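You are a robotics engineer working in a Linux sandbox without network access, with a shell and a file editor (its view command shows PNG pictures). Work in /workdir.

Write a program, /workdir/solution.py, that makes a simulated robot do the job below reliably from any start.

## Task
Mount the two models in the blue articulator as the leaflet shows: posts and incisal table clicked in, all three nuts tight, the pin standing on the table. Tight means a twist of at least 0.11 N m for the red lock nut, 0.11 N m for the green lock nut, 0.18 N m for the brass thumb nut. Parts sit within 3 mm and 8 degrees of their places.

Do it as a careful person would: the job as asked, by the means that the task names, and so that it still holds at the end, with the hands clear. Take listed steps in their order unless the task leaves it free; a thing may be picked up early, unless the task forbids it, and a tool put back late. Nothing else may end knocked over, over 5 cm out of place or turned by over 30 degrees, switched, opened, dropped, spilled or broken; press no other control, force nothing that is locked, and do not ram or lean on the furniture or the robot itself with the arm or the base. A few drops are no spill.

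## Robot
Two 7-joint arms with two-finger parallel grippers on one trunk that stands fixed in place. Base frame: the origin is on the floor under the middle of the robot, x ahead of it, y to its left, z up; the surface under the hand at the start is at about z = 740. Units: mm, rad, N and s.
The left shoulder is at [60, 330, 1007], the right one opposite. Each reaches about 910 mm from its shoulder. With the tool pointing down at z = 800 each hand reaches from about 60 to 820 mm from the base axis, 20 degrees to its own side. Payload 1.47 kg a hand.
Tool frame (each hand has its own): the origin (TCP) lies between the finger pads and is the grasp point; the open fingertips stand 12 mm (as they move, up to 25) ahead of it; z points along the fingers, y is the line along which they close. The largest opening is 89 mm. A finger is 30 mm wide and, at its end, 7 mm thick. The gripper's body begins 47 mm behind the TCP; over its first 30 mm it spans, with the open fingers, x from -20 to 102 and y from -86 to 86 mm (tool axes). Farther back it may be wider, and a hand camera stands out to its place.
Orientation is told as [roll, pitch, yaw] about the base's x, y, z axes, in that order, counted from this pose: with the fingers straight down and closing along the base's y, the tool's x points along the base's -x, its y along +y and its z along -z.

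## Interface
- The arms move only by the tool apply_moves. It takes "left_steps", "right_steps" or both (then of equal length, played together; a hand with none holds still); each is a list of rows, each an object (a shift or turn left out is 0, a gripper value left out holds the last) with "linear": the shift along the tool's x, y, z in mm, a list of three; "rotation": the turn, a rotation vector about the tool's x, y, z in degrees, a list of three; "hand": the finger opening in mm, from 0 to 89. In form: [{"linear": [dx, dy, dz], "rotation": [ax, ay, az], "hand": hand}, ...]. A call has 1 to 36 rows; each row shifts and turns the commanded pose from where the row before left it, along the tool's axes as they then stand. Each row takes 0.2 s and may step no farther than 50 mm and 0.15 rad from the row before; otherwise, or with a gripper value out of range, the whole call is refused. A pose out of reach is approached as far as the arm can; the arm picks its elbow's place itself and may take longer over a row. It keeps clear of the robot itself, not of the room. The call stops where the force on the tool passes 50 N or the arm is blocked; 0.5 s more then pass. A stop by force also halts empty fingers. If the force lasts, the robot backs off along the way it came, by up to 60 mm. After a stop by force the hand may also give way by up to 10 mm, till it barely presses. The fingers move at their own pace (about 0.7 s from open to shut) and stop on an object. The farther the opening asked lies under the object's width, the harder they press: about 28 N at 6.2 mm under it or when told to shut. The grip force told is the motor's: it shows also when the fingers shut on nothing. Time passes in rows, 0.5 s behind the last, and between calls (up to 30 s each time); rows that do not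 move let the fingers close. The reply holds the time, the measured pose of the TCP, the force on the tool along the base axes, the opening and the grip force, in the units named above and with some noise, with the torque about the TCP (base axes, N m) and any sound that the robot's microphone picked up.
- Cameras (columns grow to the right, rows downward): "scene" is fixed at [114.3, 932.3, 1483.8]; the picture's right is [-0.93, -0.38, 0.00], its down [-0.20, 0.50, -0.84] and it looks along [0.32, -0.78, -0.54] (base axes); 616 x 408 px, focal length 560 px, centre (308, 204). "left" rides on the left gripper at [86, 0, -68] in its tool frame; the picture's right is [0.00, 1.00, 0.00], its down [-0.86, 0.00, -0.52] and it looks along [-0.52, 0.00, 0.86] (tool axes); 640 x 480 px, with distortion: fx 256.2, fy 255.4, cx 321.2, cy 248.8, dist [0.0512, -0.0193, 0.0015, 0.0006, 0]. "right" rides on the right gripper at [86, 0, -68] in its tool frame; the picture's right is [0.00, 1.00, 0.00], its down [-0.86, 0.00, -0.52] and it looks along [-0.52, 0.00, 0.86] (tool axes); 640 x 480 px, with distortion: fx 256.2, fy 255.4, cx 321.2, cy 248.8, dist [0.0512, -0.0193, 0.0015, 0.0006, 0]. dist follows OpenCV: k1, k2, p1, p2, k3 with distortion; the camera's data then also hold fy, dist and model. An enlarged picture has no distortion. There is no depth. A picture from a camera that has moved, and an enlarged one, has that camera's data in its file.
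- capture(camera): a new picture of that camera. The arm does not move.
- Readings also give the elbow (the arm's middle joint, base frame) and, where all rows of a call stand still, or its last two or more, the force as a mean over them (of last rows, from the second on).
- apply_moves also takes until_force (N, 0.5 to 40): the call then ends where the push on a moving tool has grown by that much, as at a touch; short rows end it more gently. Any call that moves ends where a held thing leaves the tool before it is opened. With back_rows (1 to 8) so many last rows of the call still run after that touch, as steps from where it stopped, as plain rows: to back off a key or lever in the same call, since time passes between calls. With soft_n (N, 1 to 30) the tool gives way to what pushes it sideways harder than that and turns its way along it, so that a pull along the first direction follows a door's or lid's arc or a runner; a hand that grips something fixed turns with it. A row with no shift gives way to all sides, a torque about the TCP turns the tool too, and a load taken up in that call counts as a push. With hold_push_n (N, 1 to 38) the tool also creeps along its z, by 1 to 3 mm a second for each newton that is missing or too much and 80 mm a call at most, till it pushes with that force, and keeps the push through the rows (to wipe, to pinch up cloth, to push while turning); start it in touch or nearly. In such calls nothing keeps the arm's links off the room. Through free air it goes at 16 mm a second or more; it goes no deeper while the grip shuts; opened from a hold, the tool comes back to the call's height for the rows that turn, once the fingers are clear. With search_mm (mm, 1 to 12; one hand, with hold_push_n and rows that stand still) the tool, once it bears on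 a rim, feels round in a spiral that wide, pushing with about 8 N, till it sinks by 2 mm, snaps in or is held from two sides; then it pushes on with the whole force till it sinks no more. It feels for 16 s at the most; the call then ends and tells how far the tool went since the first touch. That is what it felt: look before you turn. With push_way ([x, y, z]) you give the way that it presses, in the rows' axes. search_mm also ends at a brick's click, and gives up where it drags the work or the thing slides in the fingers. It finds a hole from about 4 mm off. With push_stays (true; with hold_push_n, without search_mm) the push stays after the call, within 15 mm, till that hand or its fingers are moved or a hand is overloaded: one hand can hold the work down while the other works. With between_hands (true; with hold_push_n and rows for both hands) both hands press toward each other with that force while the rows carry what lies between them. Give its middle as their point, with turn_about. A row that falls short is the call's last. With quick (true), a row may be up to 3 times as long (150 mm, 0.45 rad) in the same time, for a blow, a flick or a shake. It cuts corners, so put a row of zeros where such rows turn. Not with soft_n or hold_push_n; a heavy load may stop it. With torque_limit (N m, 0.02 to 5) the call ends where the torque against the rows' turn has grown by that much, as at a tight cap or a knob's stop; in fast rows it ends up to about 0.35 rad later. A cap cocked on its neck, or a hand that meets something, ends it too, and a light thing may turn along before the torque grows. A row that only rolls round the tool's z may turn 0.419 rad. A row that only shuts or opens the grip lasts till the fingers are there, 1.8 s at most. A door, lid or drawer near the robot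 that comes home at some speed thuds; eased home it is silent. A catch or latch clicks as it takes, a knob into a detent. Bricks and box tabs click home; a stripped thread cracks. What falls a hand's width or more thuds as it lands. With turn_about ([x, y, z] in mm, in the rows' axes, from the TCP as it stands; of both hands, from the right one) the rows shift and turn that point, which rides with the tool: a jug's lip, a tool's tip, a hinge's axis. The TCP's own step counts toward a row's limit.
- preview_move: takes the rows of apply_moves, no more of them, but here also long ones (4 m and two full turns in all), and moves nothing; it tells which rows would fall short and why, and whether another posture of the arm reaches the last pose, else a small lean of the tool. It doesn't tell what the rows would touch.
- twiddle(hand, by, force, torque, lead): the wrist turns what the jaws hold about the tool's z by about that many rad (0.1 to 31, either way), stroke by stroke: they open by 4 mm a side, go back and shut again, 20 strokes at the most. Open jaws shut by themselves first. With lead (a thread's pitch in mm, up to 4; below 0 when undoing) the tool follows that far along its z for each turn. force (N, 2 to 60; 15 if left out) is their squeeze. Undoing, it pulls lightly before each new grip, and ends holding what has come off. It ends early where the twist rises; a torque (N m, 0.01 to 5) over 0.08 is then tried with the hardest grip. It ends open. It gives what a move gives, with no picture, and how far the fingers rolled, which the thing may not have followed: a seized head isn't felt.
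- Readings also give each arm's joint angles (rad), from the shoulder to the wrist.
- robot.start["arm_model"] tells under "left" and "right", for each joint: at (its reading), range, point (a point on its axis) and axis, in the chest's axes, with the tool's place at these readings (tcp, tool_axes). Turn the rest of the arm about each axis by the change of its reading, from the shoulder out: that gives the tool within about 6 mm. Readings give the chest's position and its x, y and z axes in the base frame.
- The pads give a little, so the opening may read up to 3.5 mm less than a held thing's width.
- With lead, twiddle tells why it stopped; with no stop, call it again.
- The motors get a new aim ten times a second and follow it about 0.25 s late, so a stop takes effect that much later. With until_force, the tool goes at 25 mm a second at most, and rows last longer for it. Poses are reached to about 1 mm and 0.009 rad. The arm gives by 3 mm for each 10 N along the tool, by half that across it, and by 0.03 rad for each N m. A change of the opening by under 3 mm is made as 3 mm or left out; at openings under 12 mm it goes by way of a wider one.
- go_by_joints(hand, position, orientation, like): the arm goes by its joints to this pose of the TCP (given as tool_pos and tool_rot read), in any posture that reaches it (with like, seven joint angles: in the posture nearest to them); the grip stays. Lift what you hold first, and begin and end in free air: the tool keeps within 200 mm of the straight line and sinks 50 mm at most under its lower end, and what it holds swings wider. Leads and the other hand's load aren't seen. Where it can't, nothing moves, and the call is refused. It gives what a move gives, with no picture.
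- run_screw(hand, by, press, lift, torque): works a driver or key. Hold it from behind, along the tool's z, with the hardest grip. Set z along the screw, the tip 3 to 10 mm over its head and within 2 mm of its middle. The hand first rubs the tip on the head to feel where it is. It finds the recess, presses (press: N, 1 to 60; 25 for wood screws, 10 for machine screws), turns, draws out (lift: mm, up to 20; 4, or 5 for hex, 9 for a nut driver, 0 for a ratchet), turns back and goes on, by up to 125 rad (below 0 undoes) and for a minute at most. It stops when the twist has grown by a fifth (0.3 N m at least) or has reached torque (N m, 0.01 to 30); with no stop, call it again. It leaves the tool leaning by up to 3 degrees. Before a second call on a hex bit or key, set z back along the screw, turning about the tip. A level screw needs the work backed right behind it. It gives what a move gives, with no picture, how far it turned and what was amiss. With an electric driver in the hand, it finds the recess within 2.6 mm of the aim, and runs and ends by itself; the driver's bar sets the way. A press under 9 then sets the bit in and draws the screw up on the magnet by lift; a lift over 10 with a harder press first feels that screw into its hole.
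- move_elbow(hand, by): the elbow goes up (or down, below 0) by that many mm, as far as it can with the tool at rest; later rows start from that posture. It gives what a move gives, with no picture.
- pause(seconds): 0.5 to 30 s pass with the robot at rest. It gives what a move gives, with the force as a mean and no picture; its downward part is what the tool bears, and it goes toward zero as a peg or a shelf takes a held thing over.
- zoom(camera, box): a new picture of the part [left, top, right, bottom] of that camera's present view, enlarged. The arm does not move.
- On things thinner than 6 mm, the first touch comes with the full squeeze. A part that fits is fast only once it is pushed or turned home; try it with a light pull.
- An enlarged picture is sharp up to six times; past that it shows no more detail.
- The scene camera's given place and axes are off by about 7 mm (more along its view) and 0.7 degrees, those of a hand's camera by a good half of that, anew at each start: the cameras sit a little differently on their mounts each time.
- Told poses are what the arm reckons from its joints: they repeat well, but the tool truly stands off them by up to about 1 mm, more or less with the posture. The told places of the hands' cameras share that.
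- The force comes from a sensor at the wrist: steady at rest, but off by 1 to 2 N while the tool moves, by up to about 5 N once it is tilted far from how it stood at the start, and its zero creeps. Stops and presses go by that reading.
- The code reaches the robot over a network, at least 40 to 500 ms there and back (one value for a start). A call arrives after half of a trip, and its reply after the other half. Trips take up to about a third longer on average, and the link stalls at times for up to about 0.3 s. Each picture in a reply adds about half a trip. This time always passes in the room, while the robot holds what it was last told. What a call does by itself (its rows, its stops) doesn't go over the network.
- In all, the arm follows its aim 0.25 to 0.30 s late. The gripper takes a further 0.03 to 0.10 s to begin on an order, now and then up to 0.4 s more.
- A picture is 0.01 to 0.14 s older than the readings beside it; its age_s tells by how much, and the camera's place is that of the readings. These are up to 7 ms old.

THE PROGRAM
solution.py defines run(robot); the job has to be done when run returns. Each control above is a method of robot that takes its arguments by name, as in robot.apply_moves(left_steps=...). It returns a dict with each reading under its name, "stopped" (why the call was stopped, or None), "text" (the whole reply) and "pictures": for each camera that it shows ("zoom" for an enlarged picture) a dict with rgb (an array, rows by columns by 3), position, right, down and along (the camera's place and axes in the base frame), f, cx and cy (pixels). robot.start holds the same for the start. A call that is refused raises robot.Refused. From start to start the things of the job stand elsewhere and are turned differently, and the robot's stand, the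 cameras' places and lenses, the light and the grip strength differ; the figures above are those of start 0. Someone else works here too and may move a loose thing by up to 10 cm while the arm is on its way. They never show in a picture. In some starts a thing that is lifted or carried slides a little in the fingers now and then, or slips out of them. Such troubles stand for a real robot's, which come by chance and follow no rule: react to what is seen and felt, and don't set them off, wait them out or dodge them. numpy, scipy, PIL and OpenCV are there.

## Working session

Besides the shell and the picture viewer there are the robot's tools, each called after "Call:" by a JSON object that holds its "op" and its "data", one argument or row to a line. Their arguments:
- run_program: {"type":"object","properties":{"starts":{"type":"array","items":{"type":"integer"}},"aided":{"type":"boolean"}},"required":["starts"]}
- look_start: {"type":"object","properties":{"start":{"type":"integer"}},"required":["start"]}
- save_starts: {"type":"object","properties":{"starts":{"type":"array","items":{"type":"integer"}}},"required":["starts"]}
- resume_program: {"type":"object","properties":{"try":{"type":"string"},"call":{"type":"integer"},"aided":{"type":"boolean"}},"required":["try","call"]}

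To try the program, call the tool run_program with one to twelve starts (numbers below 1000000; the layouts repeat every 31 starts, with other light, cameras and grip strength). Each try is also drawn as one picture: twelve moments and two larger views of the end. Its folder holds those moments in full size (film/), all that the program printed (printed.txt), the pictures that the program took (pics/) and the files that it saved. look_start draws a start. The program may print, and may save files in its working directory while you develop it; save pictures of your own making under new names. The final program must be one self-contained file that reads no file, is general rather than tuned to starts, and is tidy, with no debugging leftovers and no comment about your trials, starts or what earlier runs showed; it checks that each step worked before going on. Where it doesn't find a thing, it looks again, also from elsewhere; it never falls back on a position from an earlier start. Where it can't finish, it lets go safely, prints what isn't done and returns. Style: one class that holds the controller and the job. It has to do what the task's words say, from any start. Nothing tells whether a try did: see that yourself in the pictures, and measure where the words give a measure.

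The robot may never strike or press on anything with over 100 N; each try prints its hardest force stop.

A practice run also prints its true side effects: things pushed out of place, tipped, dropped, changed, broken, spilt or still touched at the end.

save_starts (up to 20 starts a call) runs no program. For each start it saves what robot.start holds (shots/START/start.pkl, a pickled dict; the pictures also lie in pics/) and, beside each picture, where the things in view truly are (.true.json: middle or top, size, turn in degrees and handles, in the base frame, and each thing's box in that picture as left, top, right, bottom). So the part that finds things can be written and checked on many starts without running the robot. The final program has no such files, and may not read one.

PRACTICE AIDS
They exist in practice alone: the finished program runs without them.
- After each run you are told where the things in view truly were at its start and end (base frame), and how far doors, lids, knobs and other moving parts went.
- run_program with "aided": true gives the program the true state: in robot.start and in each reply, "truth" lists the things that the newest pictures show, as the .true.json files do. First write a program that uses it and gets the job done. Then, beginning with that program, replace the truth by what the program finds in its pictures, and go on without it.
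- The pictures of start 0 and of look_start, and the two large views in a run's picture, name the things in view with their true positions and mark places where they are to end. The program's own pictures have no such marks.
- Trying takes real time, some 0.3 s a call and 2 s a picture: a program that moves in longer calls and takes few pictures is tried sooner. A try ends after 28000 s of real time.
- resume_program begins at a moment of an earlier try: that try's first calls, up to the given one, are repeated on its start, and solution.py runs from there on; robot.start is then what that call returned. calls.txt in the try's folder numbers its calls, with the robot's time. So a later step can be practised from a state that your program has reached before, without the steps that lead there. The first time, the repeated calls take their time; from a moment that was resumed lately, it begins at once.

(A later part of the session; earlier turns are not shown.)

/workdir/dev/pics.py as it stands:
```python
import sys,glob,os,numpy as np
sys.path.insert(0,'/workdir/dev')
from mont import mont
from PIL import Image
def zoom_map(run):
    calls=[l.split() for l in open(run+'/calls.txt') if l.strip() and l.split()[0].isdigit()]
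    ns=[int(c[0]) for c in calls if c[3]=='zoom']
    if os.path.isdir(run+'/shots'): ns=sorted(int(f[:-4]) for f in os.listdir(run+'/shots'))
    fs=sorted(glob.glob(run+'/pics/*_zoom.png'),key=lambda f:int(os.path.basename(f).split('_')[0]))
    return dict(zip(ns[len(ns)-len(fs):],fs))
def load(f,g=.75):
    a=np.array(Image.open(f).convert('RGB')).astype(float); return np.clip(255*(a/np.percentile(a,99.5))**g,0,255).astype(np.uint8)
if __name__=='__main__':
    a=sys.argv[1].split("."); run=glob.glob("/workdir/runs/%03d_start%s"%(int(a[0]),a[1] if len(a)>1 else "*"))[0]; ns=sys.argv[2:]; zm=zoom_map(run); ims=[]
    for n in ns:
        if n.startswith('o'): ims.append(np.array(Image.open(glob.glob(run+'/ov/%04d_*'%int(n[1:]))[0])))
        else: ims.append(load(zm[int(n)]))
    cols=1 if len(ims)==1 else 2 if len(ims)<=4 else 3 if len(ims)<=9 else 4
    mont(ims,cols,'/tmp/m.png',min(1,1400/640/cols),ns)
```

```bash
cd /workdir && cat src/c_job.py | tail -n +520
```

```text
        """A grasp and a free place for a part: clear of the shunned points, or else one to mount it from."""
        p = self.parts[name]
        for spots in self.clearings(name, shun):
            if not len(shun):
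                spots = [T for T in spots if self.plan_mounting(name, T, 0)]
            plan = spots and self.plan(name, self.where[name], spots, grasps(p.grips + p.spare, 64))
            if plan:
                return plan
        return None

    def plan_nudge(self, name):
        """The hand, its first pose and the shift of a push with shut fingers that takes a part into the open."""
        points, others = apply(self.where[name], self.parts[name].model.cloud), self.obstacles(name)
        middle, cloud = points.mean(0), self.obstacles()
        beneath = (cKDTree(points[:, :2]).query(others[:, :2])[0] < 2) & (others[:, 2] < middle[2])
        level = others[beneath, 2].max(initial=TABLE) + 2
        walls, ground = cKDTree(others[others[:, 2] > level]), cKDTree(others[:, :2])
        tightest = min(3.0, walls.query(points)[0].min() - 1)

        def merit(shift):
            room = ground.query((points + shift)[:, :2])[0].min()
            reach = max(self.slack(hand, tool_pose(middle + shift + (0, 0, 50), 0)) for hand in SIDE)
            return min(room, 45) + min(reach, 20) - 0.1 * np.linalg.norm(shift)

        shifts = np.concatenate([circle(length, corners=18) for length in (35, 60, 85)]) @ np.eye(2, 3)
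        for shift in sorted(shifts, key=merit, reverse=True):
            if min(walls.query(points + t * shift)[0].min() for t in np.linspace(0, 1, 20)) < tightest:
                continue
            offers = []
            for yaw, tilt in product(range(0, 360, 20), (0, 20, -20, 40, -40)):
                T = tool_pose(middle, yaw * DEG, tilt * DEG) @ pose((np.sign(tilt) * 12, 0, -fingertip(0)))
                T = raised(T, level - TABLE - heights(T, 0)[0])
                while min(hand_clearance(raised(T, h), 0, points) for h in (0, 8, 20)) < 4:
                    T = pose(-3 * unit(shift)) @ T
                offers += [(self.awkwardness(hand, T, 0, 40, cloud), hand, T) for hand in SIDE]
            for cost, hand, T in sorted(offers, key=lambda offer: offer[0])[:12]:
                cost += sum(self.awkwardness(hand, pose(t * shift) @ T, 0, 40, others) for t in (0.33, 0.67, 1))
                if cost < np.inf:
                    return hand, T, shift
        raise RuntimeError(f'cannot get hold of the {name}')

    def clearings(self, name, shun=()):
        """Free places for a part in easy reach, best first, each as its poses at twelve turns."""
        places = np.array(list(product(range(390, 640, 20), range(-380, 340, 20))), float)
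        cloud, m = np.concatenate([self.obstacles(name), *shun]), self.parts[name].model
        room = cKDTree(cloud[:, :2]).query(places)[0] - max(np.linalg.norm(m.corners[:, :2], axis=1).max(), m.middle[2])
        merit = np.where(room > 8, np.minimum(room, 55), -np.inf)
        merit -= 0.08 * np.linalg.norm(places - (480, self.where['frame'][1, 3] / 2), axis=1)
        while np.isfinite(merit.max()):
            place = places[merit.argmax()]
            merit[np.linalg.norm(places - place, axis=1) < 70] = -np.inf
            yield [flat(*place, TABLE, yaw * DEG) for yaw in range(0, 360, 30)]

    # ------------------------------------------------------------ handling

    def push(self, hand, force, **options):
        """Presses straight down for a moment, giving way sideways."""
        options = options or {'soft_n': 2 if force > 10 else 1}
        return self.play(hand, [], rest=10, hold_push_n=float(np.clip(force + self.bias, 1, 38)),
                         push_way=(-self.aim[hand][2, :3]).tolist(), **options)

    def touch(self, hand, goal, height, force=5):
        """Sinks from a height over the goal till something bears the hand."""
        return (self.approach(hand, goal, height)
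                or self.line(hand, raised(goal, -8), 1.5, until_force=force))

    def rise(self, hand, height, **options):
        return self.line(hand, self.within_reach(hand, raised(self.aim[hand], height)), 10, rest=1, **options)

    def pick(self, plan):
        """Looks at the part once more and grips it. Tells if the fingers have it."""
        name, hand, hold = plan.name, plan.hand, plan.hold
        seen, cloud = self.where[name], self.obstacles()
        lookouts = [self.within_reach(hand, raised(seen @ plan.grasp, height)) for height in range(75, 180, 20)]
        self.travel(hand, max(lookouts, key=lambda T: min(12, hand_clearance(T, 89, cloud))), 89)
        if not self.locate(hand, name):
            return False
        goal = self.where[name] @ plan.grasp
        if np.dot(gap(seen, self.where[name]), [1, 40]) > 8 or self.slack(hand, raised(goal, 40)) < -5:
            return False
        self.grip(hand, plan.opening)
        self.fly(hand, raised(goal, 40))
        stopped = self.line(hand, goal, 5, until_force=6, rest=1)
        if not stopped:
            self.grip(hand, hold.width - 9)  # shut on nothing, the fingers would swing into the table
            if -5 < self.opening(hand) - hold.width < 2.5:
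                self.grip(hand, 0)
                self.held = SimpleNamespace(name=name, hand=hand, hold=hold, source=self.where.pop(name))
                self.held.pose = inv(squared(hold, inv(self.held.source) @ self.tool(hand)))
                self.racked.discard(name)
                return True
            self.grip(hand, plan.opening)
        self.misses.append(goal)
        self.shaken |= name in ORDER and self.near_frame(name, 150 if stopped else 45)
        self.rise(hand, 60)
        return False

    def lift(self):
        """Raises the held part and tells if it came along. A post that slides between the pads is set back."""
        name, hand, source, start = self.held.name, self.held.hand, self.held.source, self.aim[self.held.hand]
        self.rise(hand, 40)
        if name not in POSTS or tumbled(source) or self.opening(hand) < self.held.hold.width - 4:
            return True
        if self.measure_held(hand) > GOOD and self.offset(source)[0] > 27:
            return True
        self.line(hand, start, 4, until_force=4)
        self.let_go()
        self.where[name] = source
        self.misses.append(start)
        return False

    def still_held(self):
        """Tells if the part is between the fingers. If it has gone, it is looked for."""
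        name, hand = self.held.name, self.held.hand
        if self.opening(hand) < self.held.hold.width - 4:
            self.grip(hand, 0)
        if self.opening(hand) > 3:
            return True
        self.where[name], self.held = upright(self.tool(hand) @ self.held.pose), None
        self.shaken |= self.near_frame(name, 45)
        self.find(name, fallen=True)
        self.shaken |= self.near_frame(name, 15)
        return False

    def near_frame(self, name, distance):
        frame, points = (apply(self.where[n], self.parts[n].model.cloud)[:, :2] for n in ('frame', name))
        return cKDTree(frame).query(points)[0].min() < distance

    def carry(self, target):
        """Takes the held part over a target and finds how it sits in the fingers. Tells if it is still held."""
        hand, height = self.held.hand, max(55, self.parts[self.held.name].entry + 20)
        if not self.still_held():
            return False
        arrived = self.travel(hand, self.within_reach(hand, raised(target @ inv(self.held.pose), height)))
        if not self.still_held():
            return False
        self.held.sure = self.measure_held(hand) > GOOD and arrived
        return True

    def let_go(self, lift=True):
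        name, hand = self.held.name, self.held.hand
        self.where[name] = self.tool(hand) @ self.held.pose
        self.grip(hand, self.held.hold.gape)
        self.held = None
        if lift:
            self.rise(hand, 35)
            self.rise(hand, 35)
            self.grip(hand, 89)

    def put_down(self, target):
        """Sets the held part on the table, and looks how it has come to rest."""
        name, hand = self.held.name, self.held.hand
        if self.carry(target):
            self.touch(hand, target @ inv(self.held.pose), 8, 4)
            if self.still_held():
                self.let_go()
                if standing(self.where[name]):
                    self.where[name] = upright(self.where[name])
                else:
                    self.find(name, fallen=True)

    def put_back(self):
        """Gets rid of the held part, at a free place."""
        name, hand, hold, cloud = self.held.name, self.held.hand, self.held.hold, self.obstacles()
        offers = [self.best_target(name, hand, hold, inv(self.held.pose), landings(self.parts[name], hold, spots), cloud)
                  for spots in islice(self.clearings(name), 4)]
        self.put_down(min(offers + [(1e6, self.held.source)], key=lambda offer: offer[0])[1])

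    def nudge(self, name):
        """Pushes a part that can't be gripped where it lies into the open, and looks how it has come to rest."""
        hand, start, shift = self.plan_nudge(name)
        self.travel(hand, self.within_reach(hand, raised(start, 45)), 0)
        if not self.approach(hand, start, 2):
            self.line(hand, pose(shift) @ start, 4, until_force=6)
            self.where[name] = pose((self.tool(hand) - start)[:3, 3] * [1, 1, 0]) @ self.where[name]
        self.rise(hand, 45)
        self.find(name, fallen=True)

    def set_aside(self, name, shun=()):
        """Moves a part to a free place, setting it upright as far as the hand can."""
        plan = self.plan_righting(name) if tumbled(self.where[name]) else self.plan_moving(name, shun)
        if not plan and name in self.racked:
            raise RuntimeError(f'cannot get the {name} out of the rack')
        if not plan:
            self.nudge(name)
        elif self.pick(plan) and self.lift():
            self.put_down(plan.target)

    # ------------------------------------------------------------ bringing the frame within reach

    def workable(self, frame, margin):
        """Tells if a hand can stand straight over each lock nut with the frame at this pose."""
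        over = [frame @ self.parts[name].seat @ grasp(self.parts[name].grips[0], 0) for name in ('green nut', 'red nut')]
        return all(max(self.slack(hand, raised(T, 40)) for hand in SIDE) > margin for T in over)

    def plan_shift(self):
        """The shortest way to a workable pose of the frame: that pose, the ground swept and the parts in the way."""
        frame, outline = self.where['frame'], self.parts['frame'].model.cloud
        outline, best = outline[outline[:, 2] < 3], None
        loose = [name for name in self.where if name not in self.mounted and name not in self.racked and name != 'frame']
        clouds = {name: apply(self.where[name], self.parts[name].model.cloud) for name in loose}
        fixed = cKDTree(np.r_[self.strangers, clouds.pop('rack')][:, :2])
        trees = {name: cKDTree(cloud[:, :2]) for name, cloud in clouds.items()}
        steps = product(range(-150, 1, 5), range(-90, 91, 10), range(-20, 21, 10))
        for cost, (x, y, yaw) in sorted((np.hypot(x, y) + 0.8 * abs(yaw), (x, y, yaw)) for x, y, yaw in steps):
            if best and cost > best[0]:
                break
            goal = pose((x, y, 0)) @ frame @ flat(yaw=yaw * DEG)
            if not self.workable(goal, 5):
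                continue
            swept = np.concatenate([apply(T, outline) for T in between(frame, goal, 15) or [goal]])
            if fixed.query(swept[:, :2], distance_upper_bound=14)[0].min() > 14:
                blockers = [name for name, tree in trees.items()
                            if tree.query(swept[:, :2], distance_upper_bound=14)[0].min() < 14]
                if not best or cost + 30 * len(blockers) < best[0]:
                    best = (cost + 30 * len(blockers), goal, swept, blockers)
        if not best:
            raise RuntimeError('there is no room for the frame within reach')
        return best[1:]

    def shift_frame(self):
        """Slides the frame toward the robot, by a socket or a post, if its lock nuts would be out of reach."""
        for _ in range(10):
            if self.workable(self.where['frame'], -5 if self.mounted else 1) or 'red nut' in self.mounted:
                return
            goal, swept, blockers = self.plan_shift()
            if blockers:
                self.set_aside(blockers[0], [swept])
                continue
            handles = self.parts['frame'].grips if 'red post' in self.mounted else self.parts['frame'].spare
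            plan = self.plan('frame', self.where['frame'], [goal], grasps(handles, 32), beside=self.mounted)
            if not plan:
                break
            if self.pick(plan):
                self.line(plan.hand, goal @ inv(self.held.pose), 3, rest=2)
                moved, self.where['frame'] = self.tool(plan.hand) @ self.held.pose, self.held.source
                self.grip(plan.hand, plan.hold.width + 10)
                self.held = None
                self.settle('frame', upright(moved))
                self.rise(plan.hand, 75)
                self.grip(plan.hand, 89)
                self.locate(plan.hand, 'frame')
        raise RuntimeError('cannot bring the frame within reach')

    # ------------------------------------------------------------ mounting

    def offset(self, seat):
        """How far the held part stands above its seat, and how far to the side."""
        shift = (inv(seat) @ self.tool(self.held.hand) @ self.held.pose)[:3, 3]
        return shift[2], np.hypot(*shift[:2])

    def true_seat(self, hand, name, place):
        """A part's seat, shifted as far as the part that it goes onto stands off its own."""
        seat, base = self.where['frame'] @ place, BASES.get(name)
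        if not base:
            return seat
        T, score, shot = self.measure(hand, base, self.where[base], 3, 3 * DEG, (0.6, 0.01))
        if score > GOOD + 0.1 and shown([shot], self.parts[base].model, T) > 70:
            self.where[base] = T
        point = raised(seat, self.parts[name].snug - 4)[:3, 3]
        shift = apply(self.where[base] @ inv(self.nearest_seat(base)), point) - point
        return pose(np.clip(shift, -3, 3) * [1, 1, 0]) @ seat

    def set_in(self, plan):
        """Lowers the held part into its seat. Tells if it went down as far as it should; if not, it is put back."""
        name, hand, p = plan.name, plan.hand, self.parts[plan.name]
        place, force = inv(self.where['frame']) @ plan.target, 3 if name in THREADS or name == 'pin' else 8
        for attempt in range(6):
            if not self.carry(self.where['frame'] @ place):
                return False
            if not self.held.sure:
                break
            if not self.locate(hand, 'frame'):
                continue
            seat = self.true_seat(hand, name, place)
            goal, highest = seat @ inv(self.held.pose), p.rest + max(p.doubt, 1.2 + 0.2 * attempt)
            if self.slack(hand, raised(goal, p.entry + 6)) < -5:
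                break
            self.touch(hand, goal, p.snug)
            if not self.still_held():
                return False
            if self.offset(seat)[1] > max(6, p.doubt + 2):
                self.rise(hand, 20)
                break
            self.push(hand, force)
            crosswise = name == 'white plate' and 2.5 < self.offset(seat)[0] < 6.5
            caught = self.offset(seat)[0] > highest + (name not in POSTS) and not crosswise
            if caught and (attempt and name != 'pin' or name in POSTS):
                self.push(hand, 10, search_mm=4)
                self.push(hand, force)
            if not self.still_held():
                return False
            high, aside = self.offset(seat)
            if p.rest * (name not in CLICKS) - max(2, p.doubt) < high < highest and aside < max(3.5, p.doubt):
                return True
            self.rise(hand, p.entry + 10 - min(high, p.entry))
            if crosswise:
                place = min((place @ flat(yaw=way * np.pi / 2) for way in (-1, 1)), key=lambda T: abs(
                    self.wrist(hand, self.where['frame'] @ T @ inv(self.held.pose)) - 165 * DEG))
        self.put_back()
        return False

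    def centre_pin(self, hand):
        """Eases the held pin off the table and stands it in the middle; the upper arm follows along its axles."""
        shift = (self.where['frame'] @ self.parts['pin'].seat - self.tool(hand) @ self.held.pose)[:3, 3]
        if np.hypot(*shift[:2]) > 1:
            self.touch(hand, pose(shift) @ self.tool(hand), 4, 3)

    def feel_top(self, name, top):
        """Sets nearly shut fingers on a face of a mounted part. Returns the hand, and the pose for a seated part."""
        face, cloud = self.where['frame'] @ self.parts[name].seat, self.obstacles(name, BASES.get(name))
        poses = [face @ tool_pose((0, 0, top + fingertip(8)), turn * DEG)
                 for turn in ((90, 270) if name in POSTS else (0, 90, 180, 270))]

        def cost(hand, T):
            at_a_pinch = 300 - self.slack(hand, T) + abs(self.wrist(hand, T) - np.pi) / DEG
            effort = 5 * (hand in self.parked) + gap(self.aim[hand], T)[1]
            return min(self.awkwardness(hand, T, 8, 30, cloud), at_a_pinch) + effort

        hand, goal = min(product(SIDE, poses), key=lambda way: cost(*way))
        self.travel(hand, self.within_reach(hand, raised(goal, 45)))
        self.grip(hand, 8)
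        self.touch(hand, goal, 16)
        return hand, goal

    def press_home(self, name):
        """Presses a part from above, harder and harder, till it clicks."""
        for _ in range(3):
            if self.snapped:
                break
            hand, _ = self.feel_top(name, CLICKS[name])
            for force in (12, 22, 31, 38, 38):
                if not self.snapped:
                    self.push(hand, force)
            self.push(hand, 1, soft_n=2)
            self.grip(hand, 14)
            self.rise(hand, 35)
            self.rise(hand, 35, grip=89)
            self.locate(hand, 'frame')
        return self.snapped

    def roll(self, hand, angle, step, **options):
        turns = np.linspace(0, angle, int(abs(angle) / step) + 2)[1:]
        return self.play(hand, [self.aim[hand] @ flat(yaw=turn) for turn in turns], **options)

    def tighten(self, hand, name):
        """Runs a nut down its stud and gives it its twist. Tells if it is then down and tight."""
        (pitch, twist), hold = THREADS[name], self.parts[name].grips[0]
        nut = (self.where['frame'] @ self.parts[name].seat)[:3, 3]
        height = self.where[name][2, 3] + hold.floor + fingertip(hold.width)
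        axis = tool_pose((*nut[:2], height), self.bearing(hand, nut) + SIDE[hand] * 165 * DEG)
        if hand in self.parked or self.tool(hand)[2, 3] > height + 30:
            self.travel(hand, raised(axis, 35))
        self.grip(hand, hold.width + 14)
        self.play(hand, self.route(hand, axis, 0, 0), rest=2)
        self.grip(hand, 0)
        self.push(hand, 3)
        for _ in range(4):
            reply = self.note(self.robot.twiddle(hand=hand, by=31, force=15, torque=0.08, lead=pitch))
            self.aim[hand] = self.tool(hand)
            if reply['stopped'] or self.aim[hand][2, 3] < height - self.parts[name].rest - 2:
                break
        tight = False
        for _ in range(4):
            self.grip(hand, hold.width + 12)
            self.roll(hand, -0.9, 0.2)
            self.grip(hand, 0)
            self.push(hand, 8, soft_n=2)
            tight = 'torque' in str(self.roll(hand, 0.87, 0.025, hold_push_n=8, torque_limit=twist))
            if tight:
                break
        self.grip(hand, hold.width + 12)
        self.rise(hand, 35)
        self.rise(hand, 35, grip=89)
        self.locate(hand, 'frame')
        hand, goal = self.feel_top(name, 14.2)
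        high = self.tool(hand)[2, 3] - goal[2, 3]
        self.where[name] = raised(self.nearest_seat(name), np.clip(high, 0, 12))
        self.rise(hand, 35)
        self.rise(hand, 35, grip=89)
        return tight and abs(high) < 3.2

    def sits(self, name):
        """Tells if a part is seen in its seat, level and true to within its leeway, in mm and degrees."""
        hand = next(hand for hand in SIDE if hand not in self.parked)
        self.locate(hand, 'frame')
        seat, leeway = self.nearest_seat(name), self.leeway[name]
        T, score, _ = self.measure(hand, name, seat, 4, doubt=(1.5, 0.02))
        if score < FAIR:
            self.where[name] = seat
            return not self.shaken
        (distance, angle), self.where[name] = gap(T, seat), T
        return distance < leeway and lean_of(T) < leeway * DEG and angle < 2 * leeway * DEG

    def review(self):
        """After a fall near the frame: clears it of strays, then checks that the top of its stack is in place."""
        strays = [name for name in ORDER if name not in self.mounted and name != 'pin' and self.near_frame(name, 2)]
        if strays:
            return self.set_aside(strays[-1])
        for name in [name for name in STACK if name in self.mounted][-1:]:
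            seat = self.nearest_seat(name)
            hand = max(SIDE, key=lambda hand: self.slack(hand, tool_pose(seat[:3, 3], 0)))
            next(self.go_round(hand, apply(seat, self.parts[name].model.corners), 200), None)
            if not self.sits(name) and not THREADS.keys() & self.mounted:
                self.mounted.remove(name)
                return self.find(name, fallen=True)
        self.shaken = False

    def install(self, name):
        """Tries once to take a part to its seat and to fasten it there."""
        self.shift_frame()
        plan = self.plan_mounting(name, self.where[name], self.parts[name].tilt)
        if not plan:
            return self.set_aside(name)
        if not (self.pick(plan) and self.lift()):
            return
        self.snapped = False
        if not self.set_in(plan):
            return
        if name == 'pin':
            self.centre_pin(plan.hand)
        self.let_go(lift=name not in THREADS)
        if name in THREADS and not (self.tighten(plan.hand, name) or self.tighten(plan.hand, name)):
            raise RuntimeError(f'the {name} does not tighten')
        if name in CLICKS and not self.press_home(name):
            raise RuntimeError(f'the {name} does not click in')
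        if self.sits(name) or name in CLICKS or name in THREADS:
            self.mounted.append(name)
        self.leeway[name] = min(3.5, self.leeway[name] + 0.4)

    def assemble(self):
        """Mounts the parts in the leaflet's order."""
        attempts = dict.fromkeys(ORDER, 0)
        while len(self.mounted) < len(ORDER):
            name = next(name for name in ORDER if name not in self.mounted)
            attempts[name] += 1
            if attempts[name] > 20:
                raise RuntimeError(f'the {name} does not go into its seat')
            if self.shaken:
                self.review()
            else:
                self.install(name)

    def prepare(self):
        """Finds the frame, calibrates both cameras on it, and then finds all the rest."""
        for hand in SIDE:
            self.park(hand)
        self.map_table(['frame'])
        for hand in SIDE:
            for _ in range(3):
                if self.calibrate(hand):
                    break
                self.survey(['frame'])
        self.map_table([name for name in self.parts if name not in RACKED])

    def run(self):
        try:
            self.prepare()
            self.assemble()
            print('All parts are mounted.')
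        except Exception as trouble:
            print(f'Stopped: {trouble}. Not done:', ', '.join(name for name in ORDER if name not in self.mounted))
        with suppress(RuntimeError, self.robot.Refused):
            if self.held:
                self.put_back()
        for hand in SIDE:
            self.park(hand)
```

```bash
cd /workdir && cat src/b_parts.py; cat src/e_run.py
```

```text
# ---------------------------------------------------------------- the parts
# Each part's origin lies under its axis or key, y points to the articulator's back, z up.

def frame_model():
    solids = [solid(mirrored([(17.2, -78.7), (35.4, -21.9), (60.8, 35.1), (60.8, 65.75)], [5.9] * 4), 0, 12, show='ts'),
              solid(box(11.9, 11.9, 0, -62), 12, 18, box(9.8, 9.8, 0, -62))]
    for side in (-1, 1):
        solids += [solid(box(22.8, 22.8, 46 * side, 50, 2.9), 12, 20.9),
                   solid(box(14.7, 14.7, 46 * side, 50), 4, 20.9, cut=True, show='t'),
                   solid(circle(2.75, 19 * side, 0, 16), 12, 15, show='sb'),
                   solid(circle(2.75, 19 * side, 0, 16), 15, 17.1, circle(1.45, 19 * side, 0, 16), show='t')]
    return model(*solids)


def key(z):
    return solid(box(23.8, 9.8), z, z + 4.4, box(20.9, 6.9), weight=1.5)


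def cast_outline():
    half = [(13.7, -24.7), (24.5, -13.3), (30.8, 2.3), (30.8, 25.7)]
    return rounded([(0, -28.0)] + half + [(-x, y) for x, y in half[::-1]], [6, 6, 6, 6, 2, 2, 6, 6, 6])


def teeth(z0, z1, show):
    row = [(2.6, -20.5, 4.2, 5.3, 5), (7.4, -18.9, 4.6, 5.1, 25), (12.1, -15.3, 5.5, 6.0, 45),
           (16.4, -11.1, 5.8, 6.7, 55), (19.3, -5.4, 5.6, 7.1, 68), (21.9, 2.7, 8.7, 9.1, 78),
           (23.4, 11.8, 7.6, 8.9, 85)]
    return [solid(box(w, d, radius=0.42 * min(w, d)), z0, z1, show=show, weight=0.3,
                  at=flat(side * x, y, 0, side * turn * DEG)) for x, y, w, d, turn in row for side in (-1, 1)]


def arch_band(half_width):
    half = np.array([(8.4, -18.6), (15.45, -12.3), (20.65, -2), (23.2, 10), (24, 20.15)])
    line = np.r_[half[::-1] * [-1, 1], [(0, -20.6)], half]
    s = np.r_[0, np.cumsum(np.linalg.norm(np.diff(line, axis=0), axis=1))]
    curve, t = CubicSpline(s, line), np.linspace(0, s[-1], 45)
    out = half_width * unit(curve(t, 1))[:, ::-1] * [1, -1]
    return np.r_[curve(t) + out, (curve(t) - out)[::-1]]


def arm_model():
    outline = mirrored([(11.5, -72), (16.9, -19.4), (16.9, 18.65), (33.9, 42.85), (33.9, 54.9)], [4, 0, 0, 4, 4])
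    axles = [solid(circle(4, corners=24), 33.9, 55.8, show='ts', at=pose((0, 49.8, 4), (0, side * np.pi / 2, 0)),
                   weight=0.5) for side in (-1, 1)]
    return model(solid(outline, 0, 8, show='tsu'), solid(box(13, 13), 0, 8, cut=True, show='tu'),
                 solid(circle(8, 0, -62, 28), 8, 16.2), solid(circle(4.9, 0, -62, 20), 8, 16.2, cut=True, show='t'),
                 solid(circle(3.4, 0, -62, 20), 0, 8, cut=True, show='u'), *axles)


def stud(radius, z0, z1, y=0.0):
    return [solid(circle(radius, 0, y, 20), z0, z1 - 1.7, show='bs'),
            solid(circle(radius, 0, y, 20), z1 - 1.7, z1, circle(radius - 1, 0, y, 20), show='t')]


def post_model():
    return model(solid(box(13.7, 13.7), 0, 62.2, show='bs'), solid(box(13.8, 25.7, 0, 3.1), 62.2, 72.5, show='bs'),
                 solid(box(13.8, 5.2, 0, -7.15), 72.5, 81.8, box(13.8, 4, 0, -7.1)),
                 solid(box(13.8, 11.4, 0, 10.25), 72.5, 81.8, box(13.8, 10, 0, 10.2)), *stud(2.5, 81.8, 94, 10.2))


def nut_model(radius, bore):
    return model(solid(circle(radius), 0, 3, show='bs'), solid(circle(radius - 1.5), 3, 5, show=''),
                 solid(circle(radius - 0.1), 5, 14, show='s'), solid(circle(radius - 0.65), 13, 14.2, show='t'),
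                 solid(circle(bore, corners=20), 0, 14.2, cut=True, show='t', weight=2),
                 solid(circle(bore + 0.4, corners=20), 0, 0.5, cut=True, show='b', weight=2))


def holds(turns, width, floor, depth, x=0.0, y=0.0, gape=None):
    """Ways to grip a part: across this width at x, y, with the pads covering it from floor to floor + depth.

    Opened to gape, the fingers pass over the part.
    """
    return [SimpleNamespace(turn=turn * DEG, width=width, floor=floor, depth=depth, middle=(x, y, floor + depth / 2),
                            gape=gape or width + 8) for turn in turns]


def part(shape, fold, colour, seat=None, grips=(), spare=(), entry=9, snug=None, tilt=16, rest=0.0, doubt=0.0):
    """A part looks the same at fold turns (0: any), and belongs at seat in the frame.

    It is set in with one of its grips, the hand leaning by tilt degrees at most; spare grips serve to move it about.
    On its way in it may touch from the height entry on, and has little play from snug on.
    Until it is fastened it stands rest above its seat, give or take the doubt. Of a tall part only the head is coloured.
    """
    tall = bool(shape.high[2] > 60)
    return SimpleNamespace(model=shape, fold=fold, colour=colour, seat=seat, grips=list(grips), spare=list(spare),
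                           entry=entry, snug=snug or entry, tilt=tilt, rest=rest, doubt=doubt, tall=tall,
                           head=shape.cloud[(shape.cloud[:, 2] > 62 * tall) & (shape.cloud[:, 2] < 86)].mean(0))


def make_parts():
    anyhow, across, along = range(0, 360, 15), (90, 270), (0, 180)
    post, lock_nut = post_model(), nut_model(12.4, 2.86)
    black = model(solid(circle(26), 0, 7.9), key(7.9),
                  *(solid(circle(3.4, x, 0, 20), 0, 7.9, cut=True, show='t', weight=1.5) for x in (-19, 19)))
    white = model(solid(circle(26), 0, 8), solid(box(12, 12), 8, 14.5, box(10, 10), weight=1.5), *stud(3, 14.5, 30.1))
    table = model(solid(box(27.8, 27.8, radius=3.8), 0, 14.9), solid(box(12.4, 12.4), 0, 6.5, cut=True, show='u'))
    record = model(solid(arch_band(8), 0, 8.2), solid(arch_band(4.75), 5.7, 8.2, arch_band(6.25), cut=True, show='tb',
                                                      weight=0.4))
    pin = model(solid(circle(1, corners=20), 0, 5, circle(3, corners=20), show='s'),
                solid(circle(3, corners=20), 5, 72.4, show='s'), solid(circle(6.9, corners=28), 72.4, 85.7, weight=2.5))
    sockets = [h for x in (-46, 46) for h in holds(across + along, 22.8, 13.5, 7.4, x, 50)]
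    posts = [h for x in (-46, 46) for h in holds(across, 13.8, 40, 20, x, 50)]
    stem, knurl = holds(across, 13.8, 47, 30, y=1), holds(anyhow, 24.8, 4, 10)
    shaft = [h for z in (0, 28) for h in holds(across, 13.7, z, 28) + holds(along, 13.7, z, 28, gape=40)]
    shaft += holds(along, 25.7, 62, 16, y=3.1)
    front = holds((0, 30, 150, 180, 210, 330), 16, 9.3, 6.9, y=-62) + holds(across, 29, 1.3, 6.7, y=-52)
    corners = holds((40, 220), 63, 1.3, 7, -7.5, -1.5) + holds((140, 320), 63, 1.3, 7, 7.5, -1.5)
    return {
        'frame': part(frame_model(), 1, 'blue', grips=posts, spare=sockets),
        'rack': part(model(solid(box(140, 44, radius=4), 0, 24.1, show='ts')), 2, 'white'),
        'black plate': part(black, 2, 'black', flat(z=12), holds(anyhow, 52, 1.5, 6.5)),
        'incisal table': part(table, 4, 'black', flat(0, -62, 12), holds(across + along, 27.8, 2.5, 12), entry=10, rest=1),
        'lower model': part(model(solid(cast_outline(), 0, 11.1), *teeth(11.1, 21.7, 't')), 1, 'yellow', flat(z=20.5),
                            holds(across, 61.6, 1.5, 9.5, y=11), holds(along, 53, 1.5, 9.5, y=-0.9)),
        'bite record': part(record, 1, 'purple', flat(z=40.3), holds(across, 63.5, 1.3, 7, y=11), corners),
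        'upper model': part(model(solid(cast_outline(), 12.5, 23.2), key(23.2), *teeth(0, 12.5, '')), 1, 'mint',
                            flat(z=45.7), holds(across, 61.6, 12, 11, y=11), holds(along, 53, 12, 11, y=-0.9)),
        'white plate': part(white, 4, 'white', flat(z=69.1), holds(anyhow, 52, 1.5, 6.5),
                            holds(anyhow[::2], 6, 16, 12, gape=18), tilt=0),
        'green post': part(post, 1, 'green', flat(46, 50, 4), stem, shaft, entry=24, tilt=40, rest=1.8, doubt=7.5),
        'red post': part(post, 1, 'red', flat(-46, 50, 4), stem, shaft, entry=24, tilt=40, rest=1.8, doubt=7.5),
        'upper arm': part(arm_model(), 1, 'blue', flat(z=76.5), holds(across, 33.8, 1.3, 6.7, y=3),
                          front, entry=27, snug=11, rest=0.4),
        'green nut': part(lock_nut, 0, 'green', flat(46, 60.2, 85.8), knurl, entry=18, tilt=0, rest=4.7, doubt=3),
        'red nut': part(lock_nut, 0, 'red', flat(-46, 60.2, 85.8), knurl, entry=18, tilt=0, rest=4.7, doubt=3),
        'brass nut': part(nut_model(13.9, 3.37), 0, 'yellow', flat(z=84.5), holds(anyhow, 27.8, 4, 10), entry=20, tilt=0,
                          rest=6.3, doubt=3),
        'pin': part(pin, 0, 'black', flat(0, -62, 27), holds(anyhow, 13.8, 71.5, 14),
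                    [h for z in (8, 34) for h in holds(anyhow, 6, z, 24, gape=22)], entry=72, tilt=40, rest=0.4),
    }


ORDER = ('black plate', 'incisal table', 'lower model', 'bite record', 'upper model', 'white plate', 'green post',
         'red post', 'upper arm', 'green nut', 'red nut', 'brass nut', 'pin')
STACK = ('black plate', 'lower model', 'bite record', 'upper model', 'white plate', 'upper arm')
POSTS = ('green post', 'red post')
RACKED = {'green post': flat(-52, 0, 6.4), 'red post': flat(0, 0, 6.4), 'pin': flat(48, 0, 6.4)}
MOUTH = model(solid(box(15, 15), 16.7, 17.7))  # of a post's hole in the rack, which looks like a black thing
BASES = {'upper arm': 'white plate', 'green nut': 'green post', 'red nut': 'red post', 'brass nut': 'white plate',
         'pin': 'upper arm'}
CLICKS = {'incisal table': 14.9, 'green post': 81.8, 'red post': 81.8}  # the height of the face to press on
THREADS = {'green nut': (0.8, 0.2), 'red nut': (0.8, 0.2), 'brass nut': (1.0, 0.27)}  # pitch, and twist in N m


# ---------------------------------------------------------------- the hands

SIDE = {'left': 1, 'right': -1}
DOWN = np.diag([-1.0, 1, -1, 1])
PLAIN_POSTURE = [-0.45, -0.1, 0, 2.1, 0, 1.15, -1.5]
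MOUNT = np.array([[0, -0.8563, -0.5165, 86], [1, 0, 0, 0], [0, -0.5165, 0.8563, -68], [0, 0, 0, 1.0]])


def tool_pose(position, yaw, tilt=0.0):
    """Fingers down, then tilted toward the camera's side; at yaw 0 that side faces the robot."""
    return flat(*position, yaw) @ pose(turn=(0, tilt, 0)) @ DOWN


def fingertip(opening):
    """How far the fingertips stand ahead of the TCP; they swing on 55 mm links."""
    return np.sqrt(55 ** 2 - (opening / 2 - 9) ** 2) - 30


def hand_boxes(opening):
    """Fingers, knuckles, body, camera and wrist, as low and high corners for the tool's half with y > 0."""
    tip, y = fingertip(opening), opening / 2
    return np.array([[(-15, y, tip - 19), (15, y + 7, tip)],
                     [(-16, y, tip - 42), (16, y + 13, tip - 19)],
                     [(-18, y, tip - 55), (18, y + 25, tip - 42)],
                     [(-20, 0, -110), (20, y + 42, tip - 55)],
                     [(55, 0, -125), (110, 25, -47)],
                     [(-48, 0, -300), (48, 55, -77)]])


@cache
def finger_model(opening):
    return model(*(solid(box(high[0] - low[0], high[1] - low[1] + 1, 0, side * (low[1] + high[1]) / 2),
                         low[2], high[2] + 0.5) for low, high in hand_boxes(opening)[:3] for side in (-1, 1)))


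def hand_clearance(T, opening, cloud):
    local = apply(inv(T), cloud[(np.abs(cloud[:, :2] - apply(T, (0, 0, -135))[:2]) < 190).all(1)])
    local[:, 1] = np.abs(local[:, 1])
    low, high = hand_boxes(opening).transpose(1, 0, 2)[:, :, None]
    outside = np.maximum(np.maximum(low - local, local - high), 0)
    return np.sqrt((outside ** 2).sum(2).min(initial=1e4))


def heights(T, opening):
    """How far the fingers' rounded ends, and the rest of the hand, stand over the table."""
    low, high = hand_boxes(opening).transpose(1, 0, 2)
    low[:, 1] = -high[:, 1]
    lowest = np.minimum(low * T[2, :3], high * T[2, :3]).sum(1) + T[2, 3] - TABLE
    return lowest[0] + 3 * (abs(T[2, 0]) + abs(T[2, 2]) - 1), lowest[1:].min()


def grasp(hold, tilt):
    """The tool's pose in a part's frame; on a low part the fingers' lowest corner is at the hold's floor."""
    aside = min(10.0, 30 * tilt) if hold.depth < 13 else 0.0
    anchor = (-aside, 0, fingertip(hold.width) - hold.depth / 2)
    T = tool_pose(hold.middle, hold.turn, tilt) @ pose(-np.array(anchor))
    lowest = apply(T, [(x, 0, fingertip(hold.width) - 3) for x in (-12, 12)])[:, 2].min() - 3
    return raised(T, hold.floor - lowest) if hold.depth < 13 else T


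def grasps(grips, tilt):
    return [(hold, grasp(hold, lean * DEG)) for lean in range(0, tilt + 1, 4) for hold in grips]


def pinches(hold, source):
    """Grasps from all sides for a part that lies at source, with the fingers just clear of the table.

    A narrow part may also be taken a little askew.
    """
    tip, found = fingertip(hold.width), []
    for tilt, skew in product(range(-180, 180, 6), (0, -9, 9) if hold.width < 26 else (0,)):
        T = source @ tool_pose(hold.middle, hold.turn, tilt * DEG) @ pose(turn=(skew * DEG, 0, 0))
        if lean_of(T @ DOWN) < 75 * DEG:
            T = T @ pose((np.clip(20 * T[2, 0], -7, 7), 0, 9 - tip))
            T = raised(T, max(0.0, 1 - heights(T, hold.width + 11)[0]))
            x, _, z = apply(inv(T) @ source, hold.middle)
            found += [(hold, inv(source) @ T)] * int(abs(x) < 13 and z < tip - 1.5)
    return found


def squared(hold, G):
    """The grasp G, once the fingers have turned the part square to their pads."""
    return about(G, hold.middle, np.cross(G[:3, 1], flat(yaw=hold.turn)[:3, 1]))


def landings(p, hold, spots):
    """Poses in which a held part touches the table at the spots, upright or tipped about the closing line."""
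    axis, found, stands = flat(yaw=hold.turn)[:3, 1], [], p.fold or not p.tall
    tips = (60, 75, 90) if p.tall else range(8, 181, 8)
    for angle in [0] * bool(stands) + [way * tip for tip in tips for way in (-1, 1)]:
        T = pose(turn=axis * angle * DEG) @ pose(-p.model.middle)
        found += [spot @ raised(T, -apply(T, p.model.corners)[:, 2].min()) for spot in spots]
    return found


def drawback(p, T):
    """What speaks against letting go of a part in this pose: a squat one drops onto its base unless it leans far."""
    lean = lean_of(T) / DEG
    if p.tall:
        return 0.0 if lean < 5 else 250 + abs(lean - 90)
    return 0.8 * lean + 100 * np.clip((lean - 58) / 15, 0, 2)



def run(robot):
    Articulator(robot).run()
```

```bash
cd /workdir && cp -r src src_v8 && cat /tmp/w6.py; cat dev/off.py; cat /tmp/ed1.py; cat /tmp/u7.py; cat dev/moved.py
```

```text
import sys,time; sys.path.insert(0,'/workdir/dev')
from off import *
from moved import judge
o=[x for h in (0,1) for x in pickle.load(open(f'/tmp/moved{h}.pkl','rb'))]
def show(a):
    t=time.time(); pl=a.plan_moving('white plate',()); print(pl and (pl.hand,pl.hold.width,round(lean_of(pl.grasp@DOWN)/DEG),round(pl.cost)),round(time.time()-t))
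show(state(50,193))
for (run,st,c,n,mv,T),v,t in o:
    if v in('FAIL','nudge') and n=='white plate':
        a=state(run,st,c); a.settle(mv,T); show(a)
show(state(49,171,244)); show(state(49,172,205))
import sys,pickle,glob
sys.path.insert(0,'/workdir'); sys.path.insert(0,'/workdir/dev')
from solution import *
from PIL import Image
def state(run,start,n=None):
    fs=sorted(glob.glob(f'/workdir/runs/{run:03d}_start{start}/st/*.pkl'),key=lambda f:int(f.split('/')[-1][:-4]))
    f=fs[-1] if n is None else [f for f in fs if int(f.split('/')[-1][:-4])<=n][-1]
    d=pickle.load(open(f,'rb')); a=Articulator(SimpleNamespace(start=d['start']))
    for k,v in d['attrs'].items(): setattr(a,k,v)
    a.racked-=set(a.mounted); a.truth=d['truth']; return a
def topview(a,extra=(),out='/tmp/m.png'):
    im=np.full((730,1200,3),255,np.uint8)
    def dots(P,c):
        for x,y,z in P[np.argsort(P[:,2])]: cv2.circle(im,(int(540-y),int(1000-x)),2,c or (255,int(max(0,220-3*(z-740))),0),-1)
    dots(a.strangers,None)
    for n,T in a.where.items(): dots(apply(T,a.parts[n].model.cloud),(0,0,200))
    for P in extra: dots(P,(0,160,0))
    Image.fromarray(im[100:,100:1100]).save(out)
from pics import zoom_map
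def load_shot(run,start,n,wide=False):
    r=f'/workdir/runs/{run:03d}_start{start}'; d=pickle.load(open(f'{r}/shots/{n}.pkl','rb')); s=SimpleNamespace(**d['shot'])
    s.image=cv2.GaussianBlur(np.array(Image.open(zoom_map(r)[n]).convert('RGB')).astype(np.float32),(0,0),1.0)
    s.others=[(finger_model(round(d['opening'])),s.tool)]; s.d=d
    if wide: s.tones=tones(s)
    return s
def wides(run,start,lo,hi):
    r=f'/workdir/runs/{run:03d}_start{start}'
    ns=[n for n in zoom_map(r) if lo<=n<=hi and pickle.load(open(f'{r}/shots/{n}.pkl','rb'))['shot']['f']<300]
    return [load_shot(run,start,n,True) for n in ns]
import re
def sub(path, old, new, count=1):
    s=open(path).read(); assert s.count(old)>=1, old[:60]; assert count!=1 or s.count(old)==1, ('multi',old[:60])
    open(path,'w').write(s.replace(old,new))
def method(path, name, new):
    s=open(path).read(); m=re.search(r'\n    def %s\(.*?(?=\n\n    def |\n\n    # ---|\Z)'%name, s, re.S); assert m, name
    open(path,'w').write(s[:m.start()]+('\n'+new.strip('\n') if new else '')+('\n' if m.end()==len(s) else '')+(s[m.end():] if new else s[m.end()+1:]))
import sys; sys.path.insert(0,'/workdir')
from solution import *
P=make_parts()
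MID={'frame':(0,-6.5,10.5),'black plate':(0,0,6),'incisal table':(0,0,7.5),'lower model':(0,-1,11.5),'bite record':(0,-3.8,4),'upper model':(0,-1,14),'white plate':(0,0,15),'green post':(0,3.1,47),'red post':(0,3.1,47),'upper arm':(0,-8.5,8),'green nut':(0,0,7),'red nut':(0,0,7),'brass nut':(0,0,7),'pin':(0,0,43)}
K=['frame','pin','black plate','white plate','lower model','bite record','upper model','upper arm','red post','red nut','green post','green nut','incisal table','brass nut']
N=None
D={1000:[(612,-139,750,-86),(557,-142,810,0),(619,-139,758,93),(619,-138,824,-91),(618,-139,772,-88),(615,-139,784,-90),(618,-139,800,-91),(611,-139,825,-87),(668,-89,791,-86),(676,-88,833,0),(675,-181,791,-86),(682,-180,833,0),(557,-143,760,-176),N],
2002:[(482,-56,750,169),(494,-1,810,0),(481,-62,758,168),(483,-62,824,165),(482,-61,772,168),(483,-58,784,168),(483,-61,800,164),(484,-54,825,170),(516,-123,791,169),(514,-130,833,0),(425,-105,791,169),(424,-112,833,0),(493,-1,760,-101),(483,-62,832,0)],
28:[(534,-124,750,-78),(479,-135,810,0),(540,-123,758,101),(541,-124,824,-83),(539,-123,772,-81),(536,-124,784,-81),(539,-124,800,-83),(532,-125,825,-79),(582,-66,791,-78),N,(602,-156,791,-78),(609,-155,833,0),(480,-136,760,-168),N],
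29:[(609,-69,750,-18),(593,-122,810,0),(611,-63,758,-18),(612,-63,824,-22),(611,-65,772,-19),(610,-67,784,-21),(612,-64,800,-23),(610,-71,825,-18),(583,1,791,-18),(585,8,833,0),(671,-27,791,-18),(673,-20,833,0),(592,-122,760,-108),(612,-63,832,0)],
30:[(606,-87,750,-108),(553,-68,810,0),(611,-89,758,71),(612,-88,824,-114),(610,-89,772,-109),(608,-87,784,-111),(611,-88,800,-114),(604,-86,825,-109),(676,-62,791,-108),(683,-64,833,0),(648,-149,791,-108),(654,-151,833,0),N,(612,-88,832,0)],
3009:[(609,25,750,-87),(553,22,810,0),(615,24,758,-88),(615,24,824,87),(614,24,772,-89),(611,24,784,-90),(614,24,800,-92),(607,24,825,-88),(666,73,791,-87),(673,73,833,0),(670,-19,791,-88),(677,-19,833,0),(553,22,760,3),(615,24,832,0)],
4001:[(612,21,750,-91),(557,20,810,0),(618,21,758,-91),(619,19,824,85),(617,20,772,-92),(614,20,784,-94),(617,20,800,-95),(610,19,825,-91),(672,66,791,-91),(679,66,833,0),(670,-26,791,-91),(677,-26,833,0),(556,22,760,88),(619,19,832,0)],
5005:[(617,-36,750,-75),(563,-50,810,0),(623,-34,758,-76),(622,-34,824,-79),(622,-35,772,-76),(619,-35,784,-78),(622,-34,800,-79),(614,-36,825,-75),(662,24,791,-75),(669,26,833,0),(686,-64,791,-75),(693,-63,833,0),(563,-50,760,-164),(622,-34,832,0)],
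6006:[(629,-171,750,-98),(575,-162,810,0),(636,-173,758,-99),(636,-173,824,-104),(635,-173,772,-100),N,(635,-173,800,-103),(627,-171,825,-99),(695,-135,791,-98),(702,-136,833,0),(681,-226,791,-98),(689,-227,833,0),(574,-163,760,173),(636,-173,832,0)],
7007:[(654,-192,750,-95),(599,-186,810,0),(660,-193,758,-95),(660,-192,824,80),(659,-193,772,-96),(656,-192,784,-98),(659,-193,800,-100),(652,-191,825,-95),(717,-152,791,-94),(724,-152,833,0),(709,-243,791,-95),(717,-244,833,0),(599,-188,760,175),(660,-192,832,0)],
8012:[(614,-35,750,-75),(561,-51,810,0),(620,-34,758,-76),(620,-35,824,-80),(619,-35,772,-76),(616,-36,784,-78),(619,-35,800,-80),(612,-37,825,-75),(660,24,791,-75),(667,26,833,0),(683,-64,791,-75),(690,-63,833,0),(560,-50,760,-165),(620,-35,832,0)],
9013:[(630,-172,750,-98),(576,-161,810,0),(637,-173,758,81),(637,-171,824,-104),(636,-172,772,-100),(633,-171,784,-102),(636,-171,800,-104),(629,-170,825,-99),(696,-135,791,-98),(703,-136,833,0),(683,-226,791,-98),(690,-227,833,0),(575,-164,760,-98),(637,-171,832,0)]}
for s,rows in D.items():
    W={k:flat(*r[:3],r[3]*DEG)@pose(-np.array(MID[k])) for k,r in zip(K,rows) if r}
    E={k:inv(P[k].seat)@inv(W['frame'])@W[k] for k in ORDER if k in W}
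    d={k:np.linalg.norm(T[:3,3]) for k,T in E.items()}; a={k:abs(wrap(yaw_of(T),2*np.pi/P[k].fold))/DEG for k,T in E.items() if P[k].fold}
    print(s,'worst %.1f mm (%s), %.0f deg (%s)'%(max(d.values()),max(d,key=d.get),max(a.values()),max(a,key=a.get)),'not listed:',[k for k in ORDER if k not in W])
print('x offsets in the frame: lower record upper plate arm(yaw) pin')
for s,rows in D.items():
    W={k:flat(*r[:3],r[3]*DEG)@pose(-np.array(MID[k])) for k,r in zip(K,rows) if r}
    E={k:inv(P[k].seat)@inv(W['frame'])@W[k] for k in ORDER if k in W}
    print(s,[round(float(E[k][0,3]),1) if k in E else None for k in ('incisal table','lower model','bite record','upper model','white plate','upper arm','pin')],round(yaw_of(E['upper arm'])/DEG))
# offline: how often has a part that was moved no plan?
import sys,time,collections; sys.path.insert(0,'/workdir/dev')
from off import *
runs={}
for r in sorted(glob.glob('/workdir/runs/04[2469]_start*')+glob.glob('/workdir/runs/050_start*')):
    st=int(r.split('start')[1])
    if os.path.exists(r+'/log.txt') and '==== pin: call' in open(r+'/log.txt').read(): runs.setdefault(st%31,r)
def cases(lay,count):
    r=runs[lay]; seen=set()
    for l in open(r+'/log.txt'):
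        if l.startswith('==== ') and 'hunt' not in l:
            n,c=l[5:].split(': call '); c=int(c.split()[0])
            if n in seen or n=='black plate' and False: continue
            seen.add(n); run,st=r.split('/')[-1].split('_start')
            rng=np.random.default_rng(lay*1000+c); k=0
            for _ in range(60):
                a=state(int(run),int(st),c) if k or _==0 else a
                if n=='black plate' and not a.workable(a.where['frame'],1): pass
                mover='rack' if n in a.racked else n; ang=rng.uniform(0,2*np.pi); d=rng.uniform(40,100)
                T=pose((d*np.cos(ang),d*np.sin(ang),0))@a.where[mover]; P=apply(T,a.parts[mover].model.cloud)
                riders=[mover]+(list(a.racked) if mover=='rack' else [])
                own=np.concatenate([apply(X,a.parts[m].model.cloud) for m,X in a.where.items() if m not in riders])
                if cKDTree(own[:,:2]).query(P[:,:2])[0].min()<11 or cKDTree(a.strangers[:,:2]).query(P[:,:2])[0].min()<6 or P[:,0].min()<240: continue
                a.settle(mover,T); yield (int(run),int(st),c,n,mover,T),a; k+=1
                if k==count: break
def judge(a,n):
    if a.plan_mounting(n,a.where[n],a.parts[n].tilt): return 'mount'
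    if a.plan_moving(n,()): return 'move'
    if n in a.racked: return 'FAIL'
    try: a.plan_nudge(n); return 'nudge'
    except RuntimeError: return 'FAIL'
if __name__=='__main__':
    half=int(sys.argv[1]); out=[]
    for lay in sorted(runs)[half::2]:
        for key,a in cases(lay,int(sys.argv[2])):
            t=time.time(); v=judge(a,key[3]); out.append((key,v,time.time()-t))
        pickle.dump(out,open(f'/tmp/moved{half}.pkl','wb'))
    print(len(runs),collections.Counter(v for _,v,_ in out))
```

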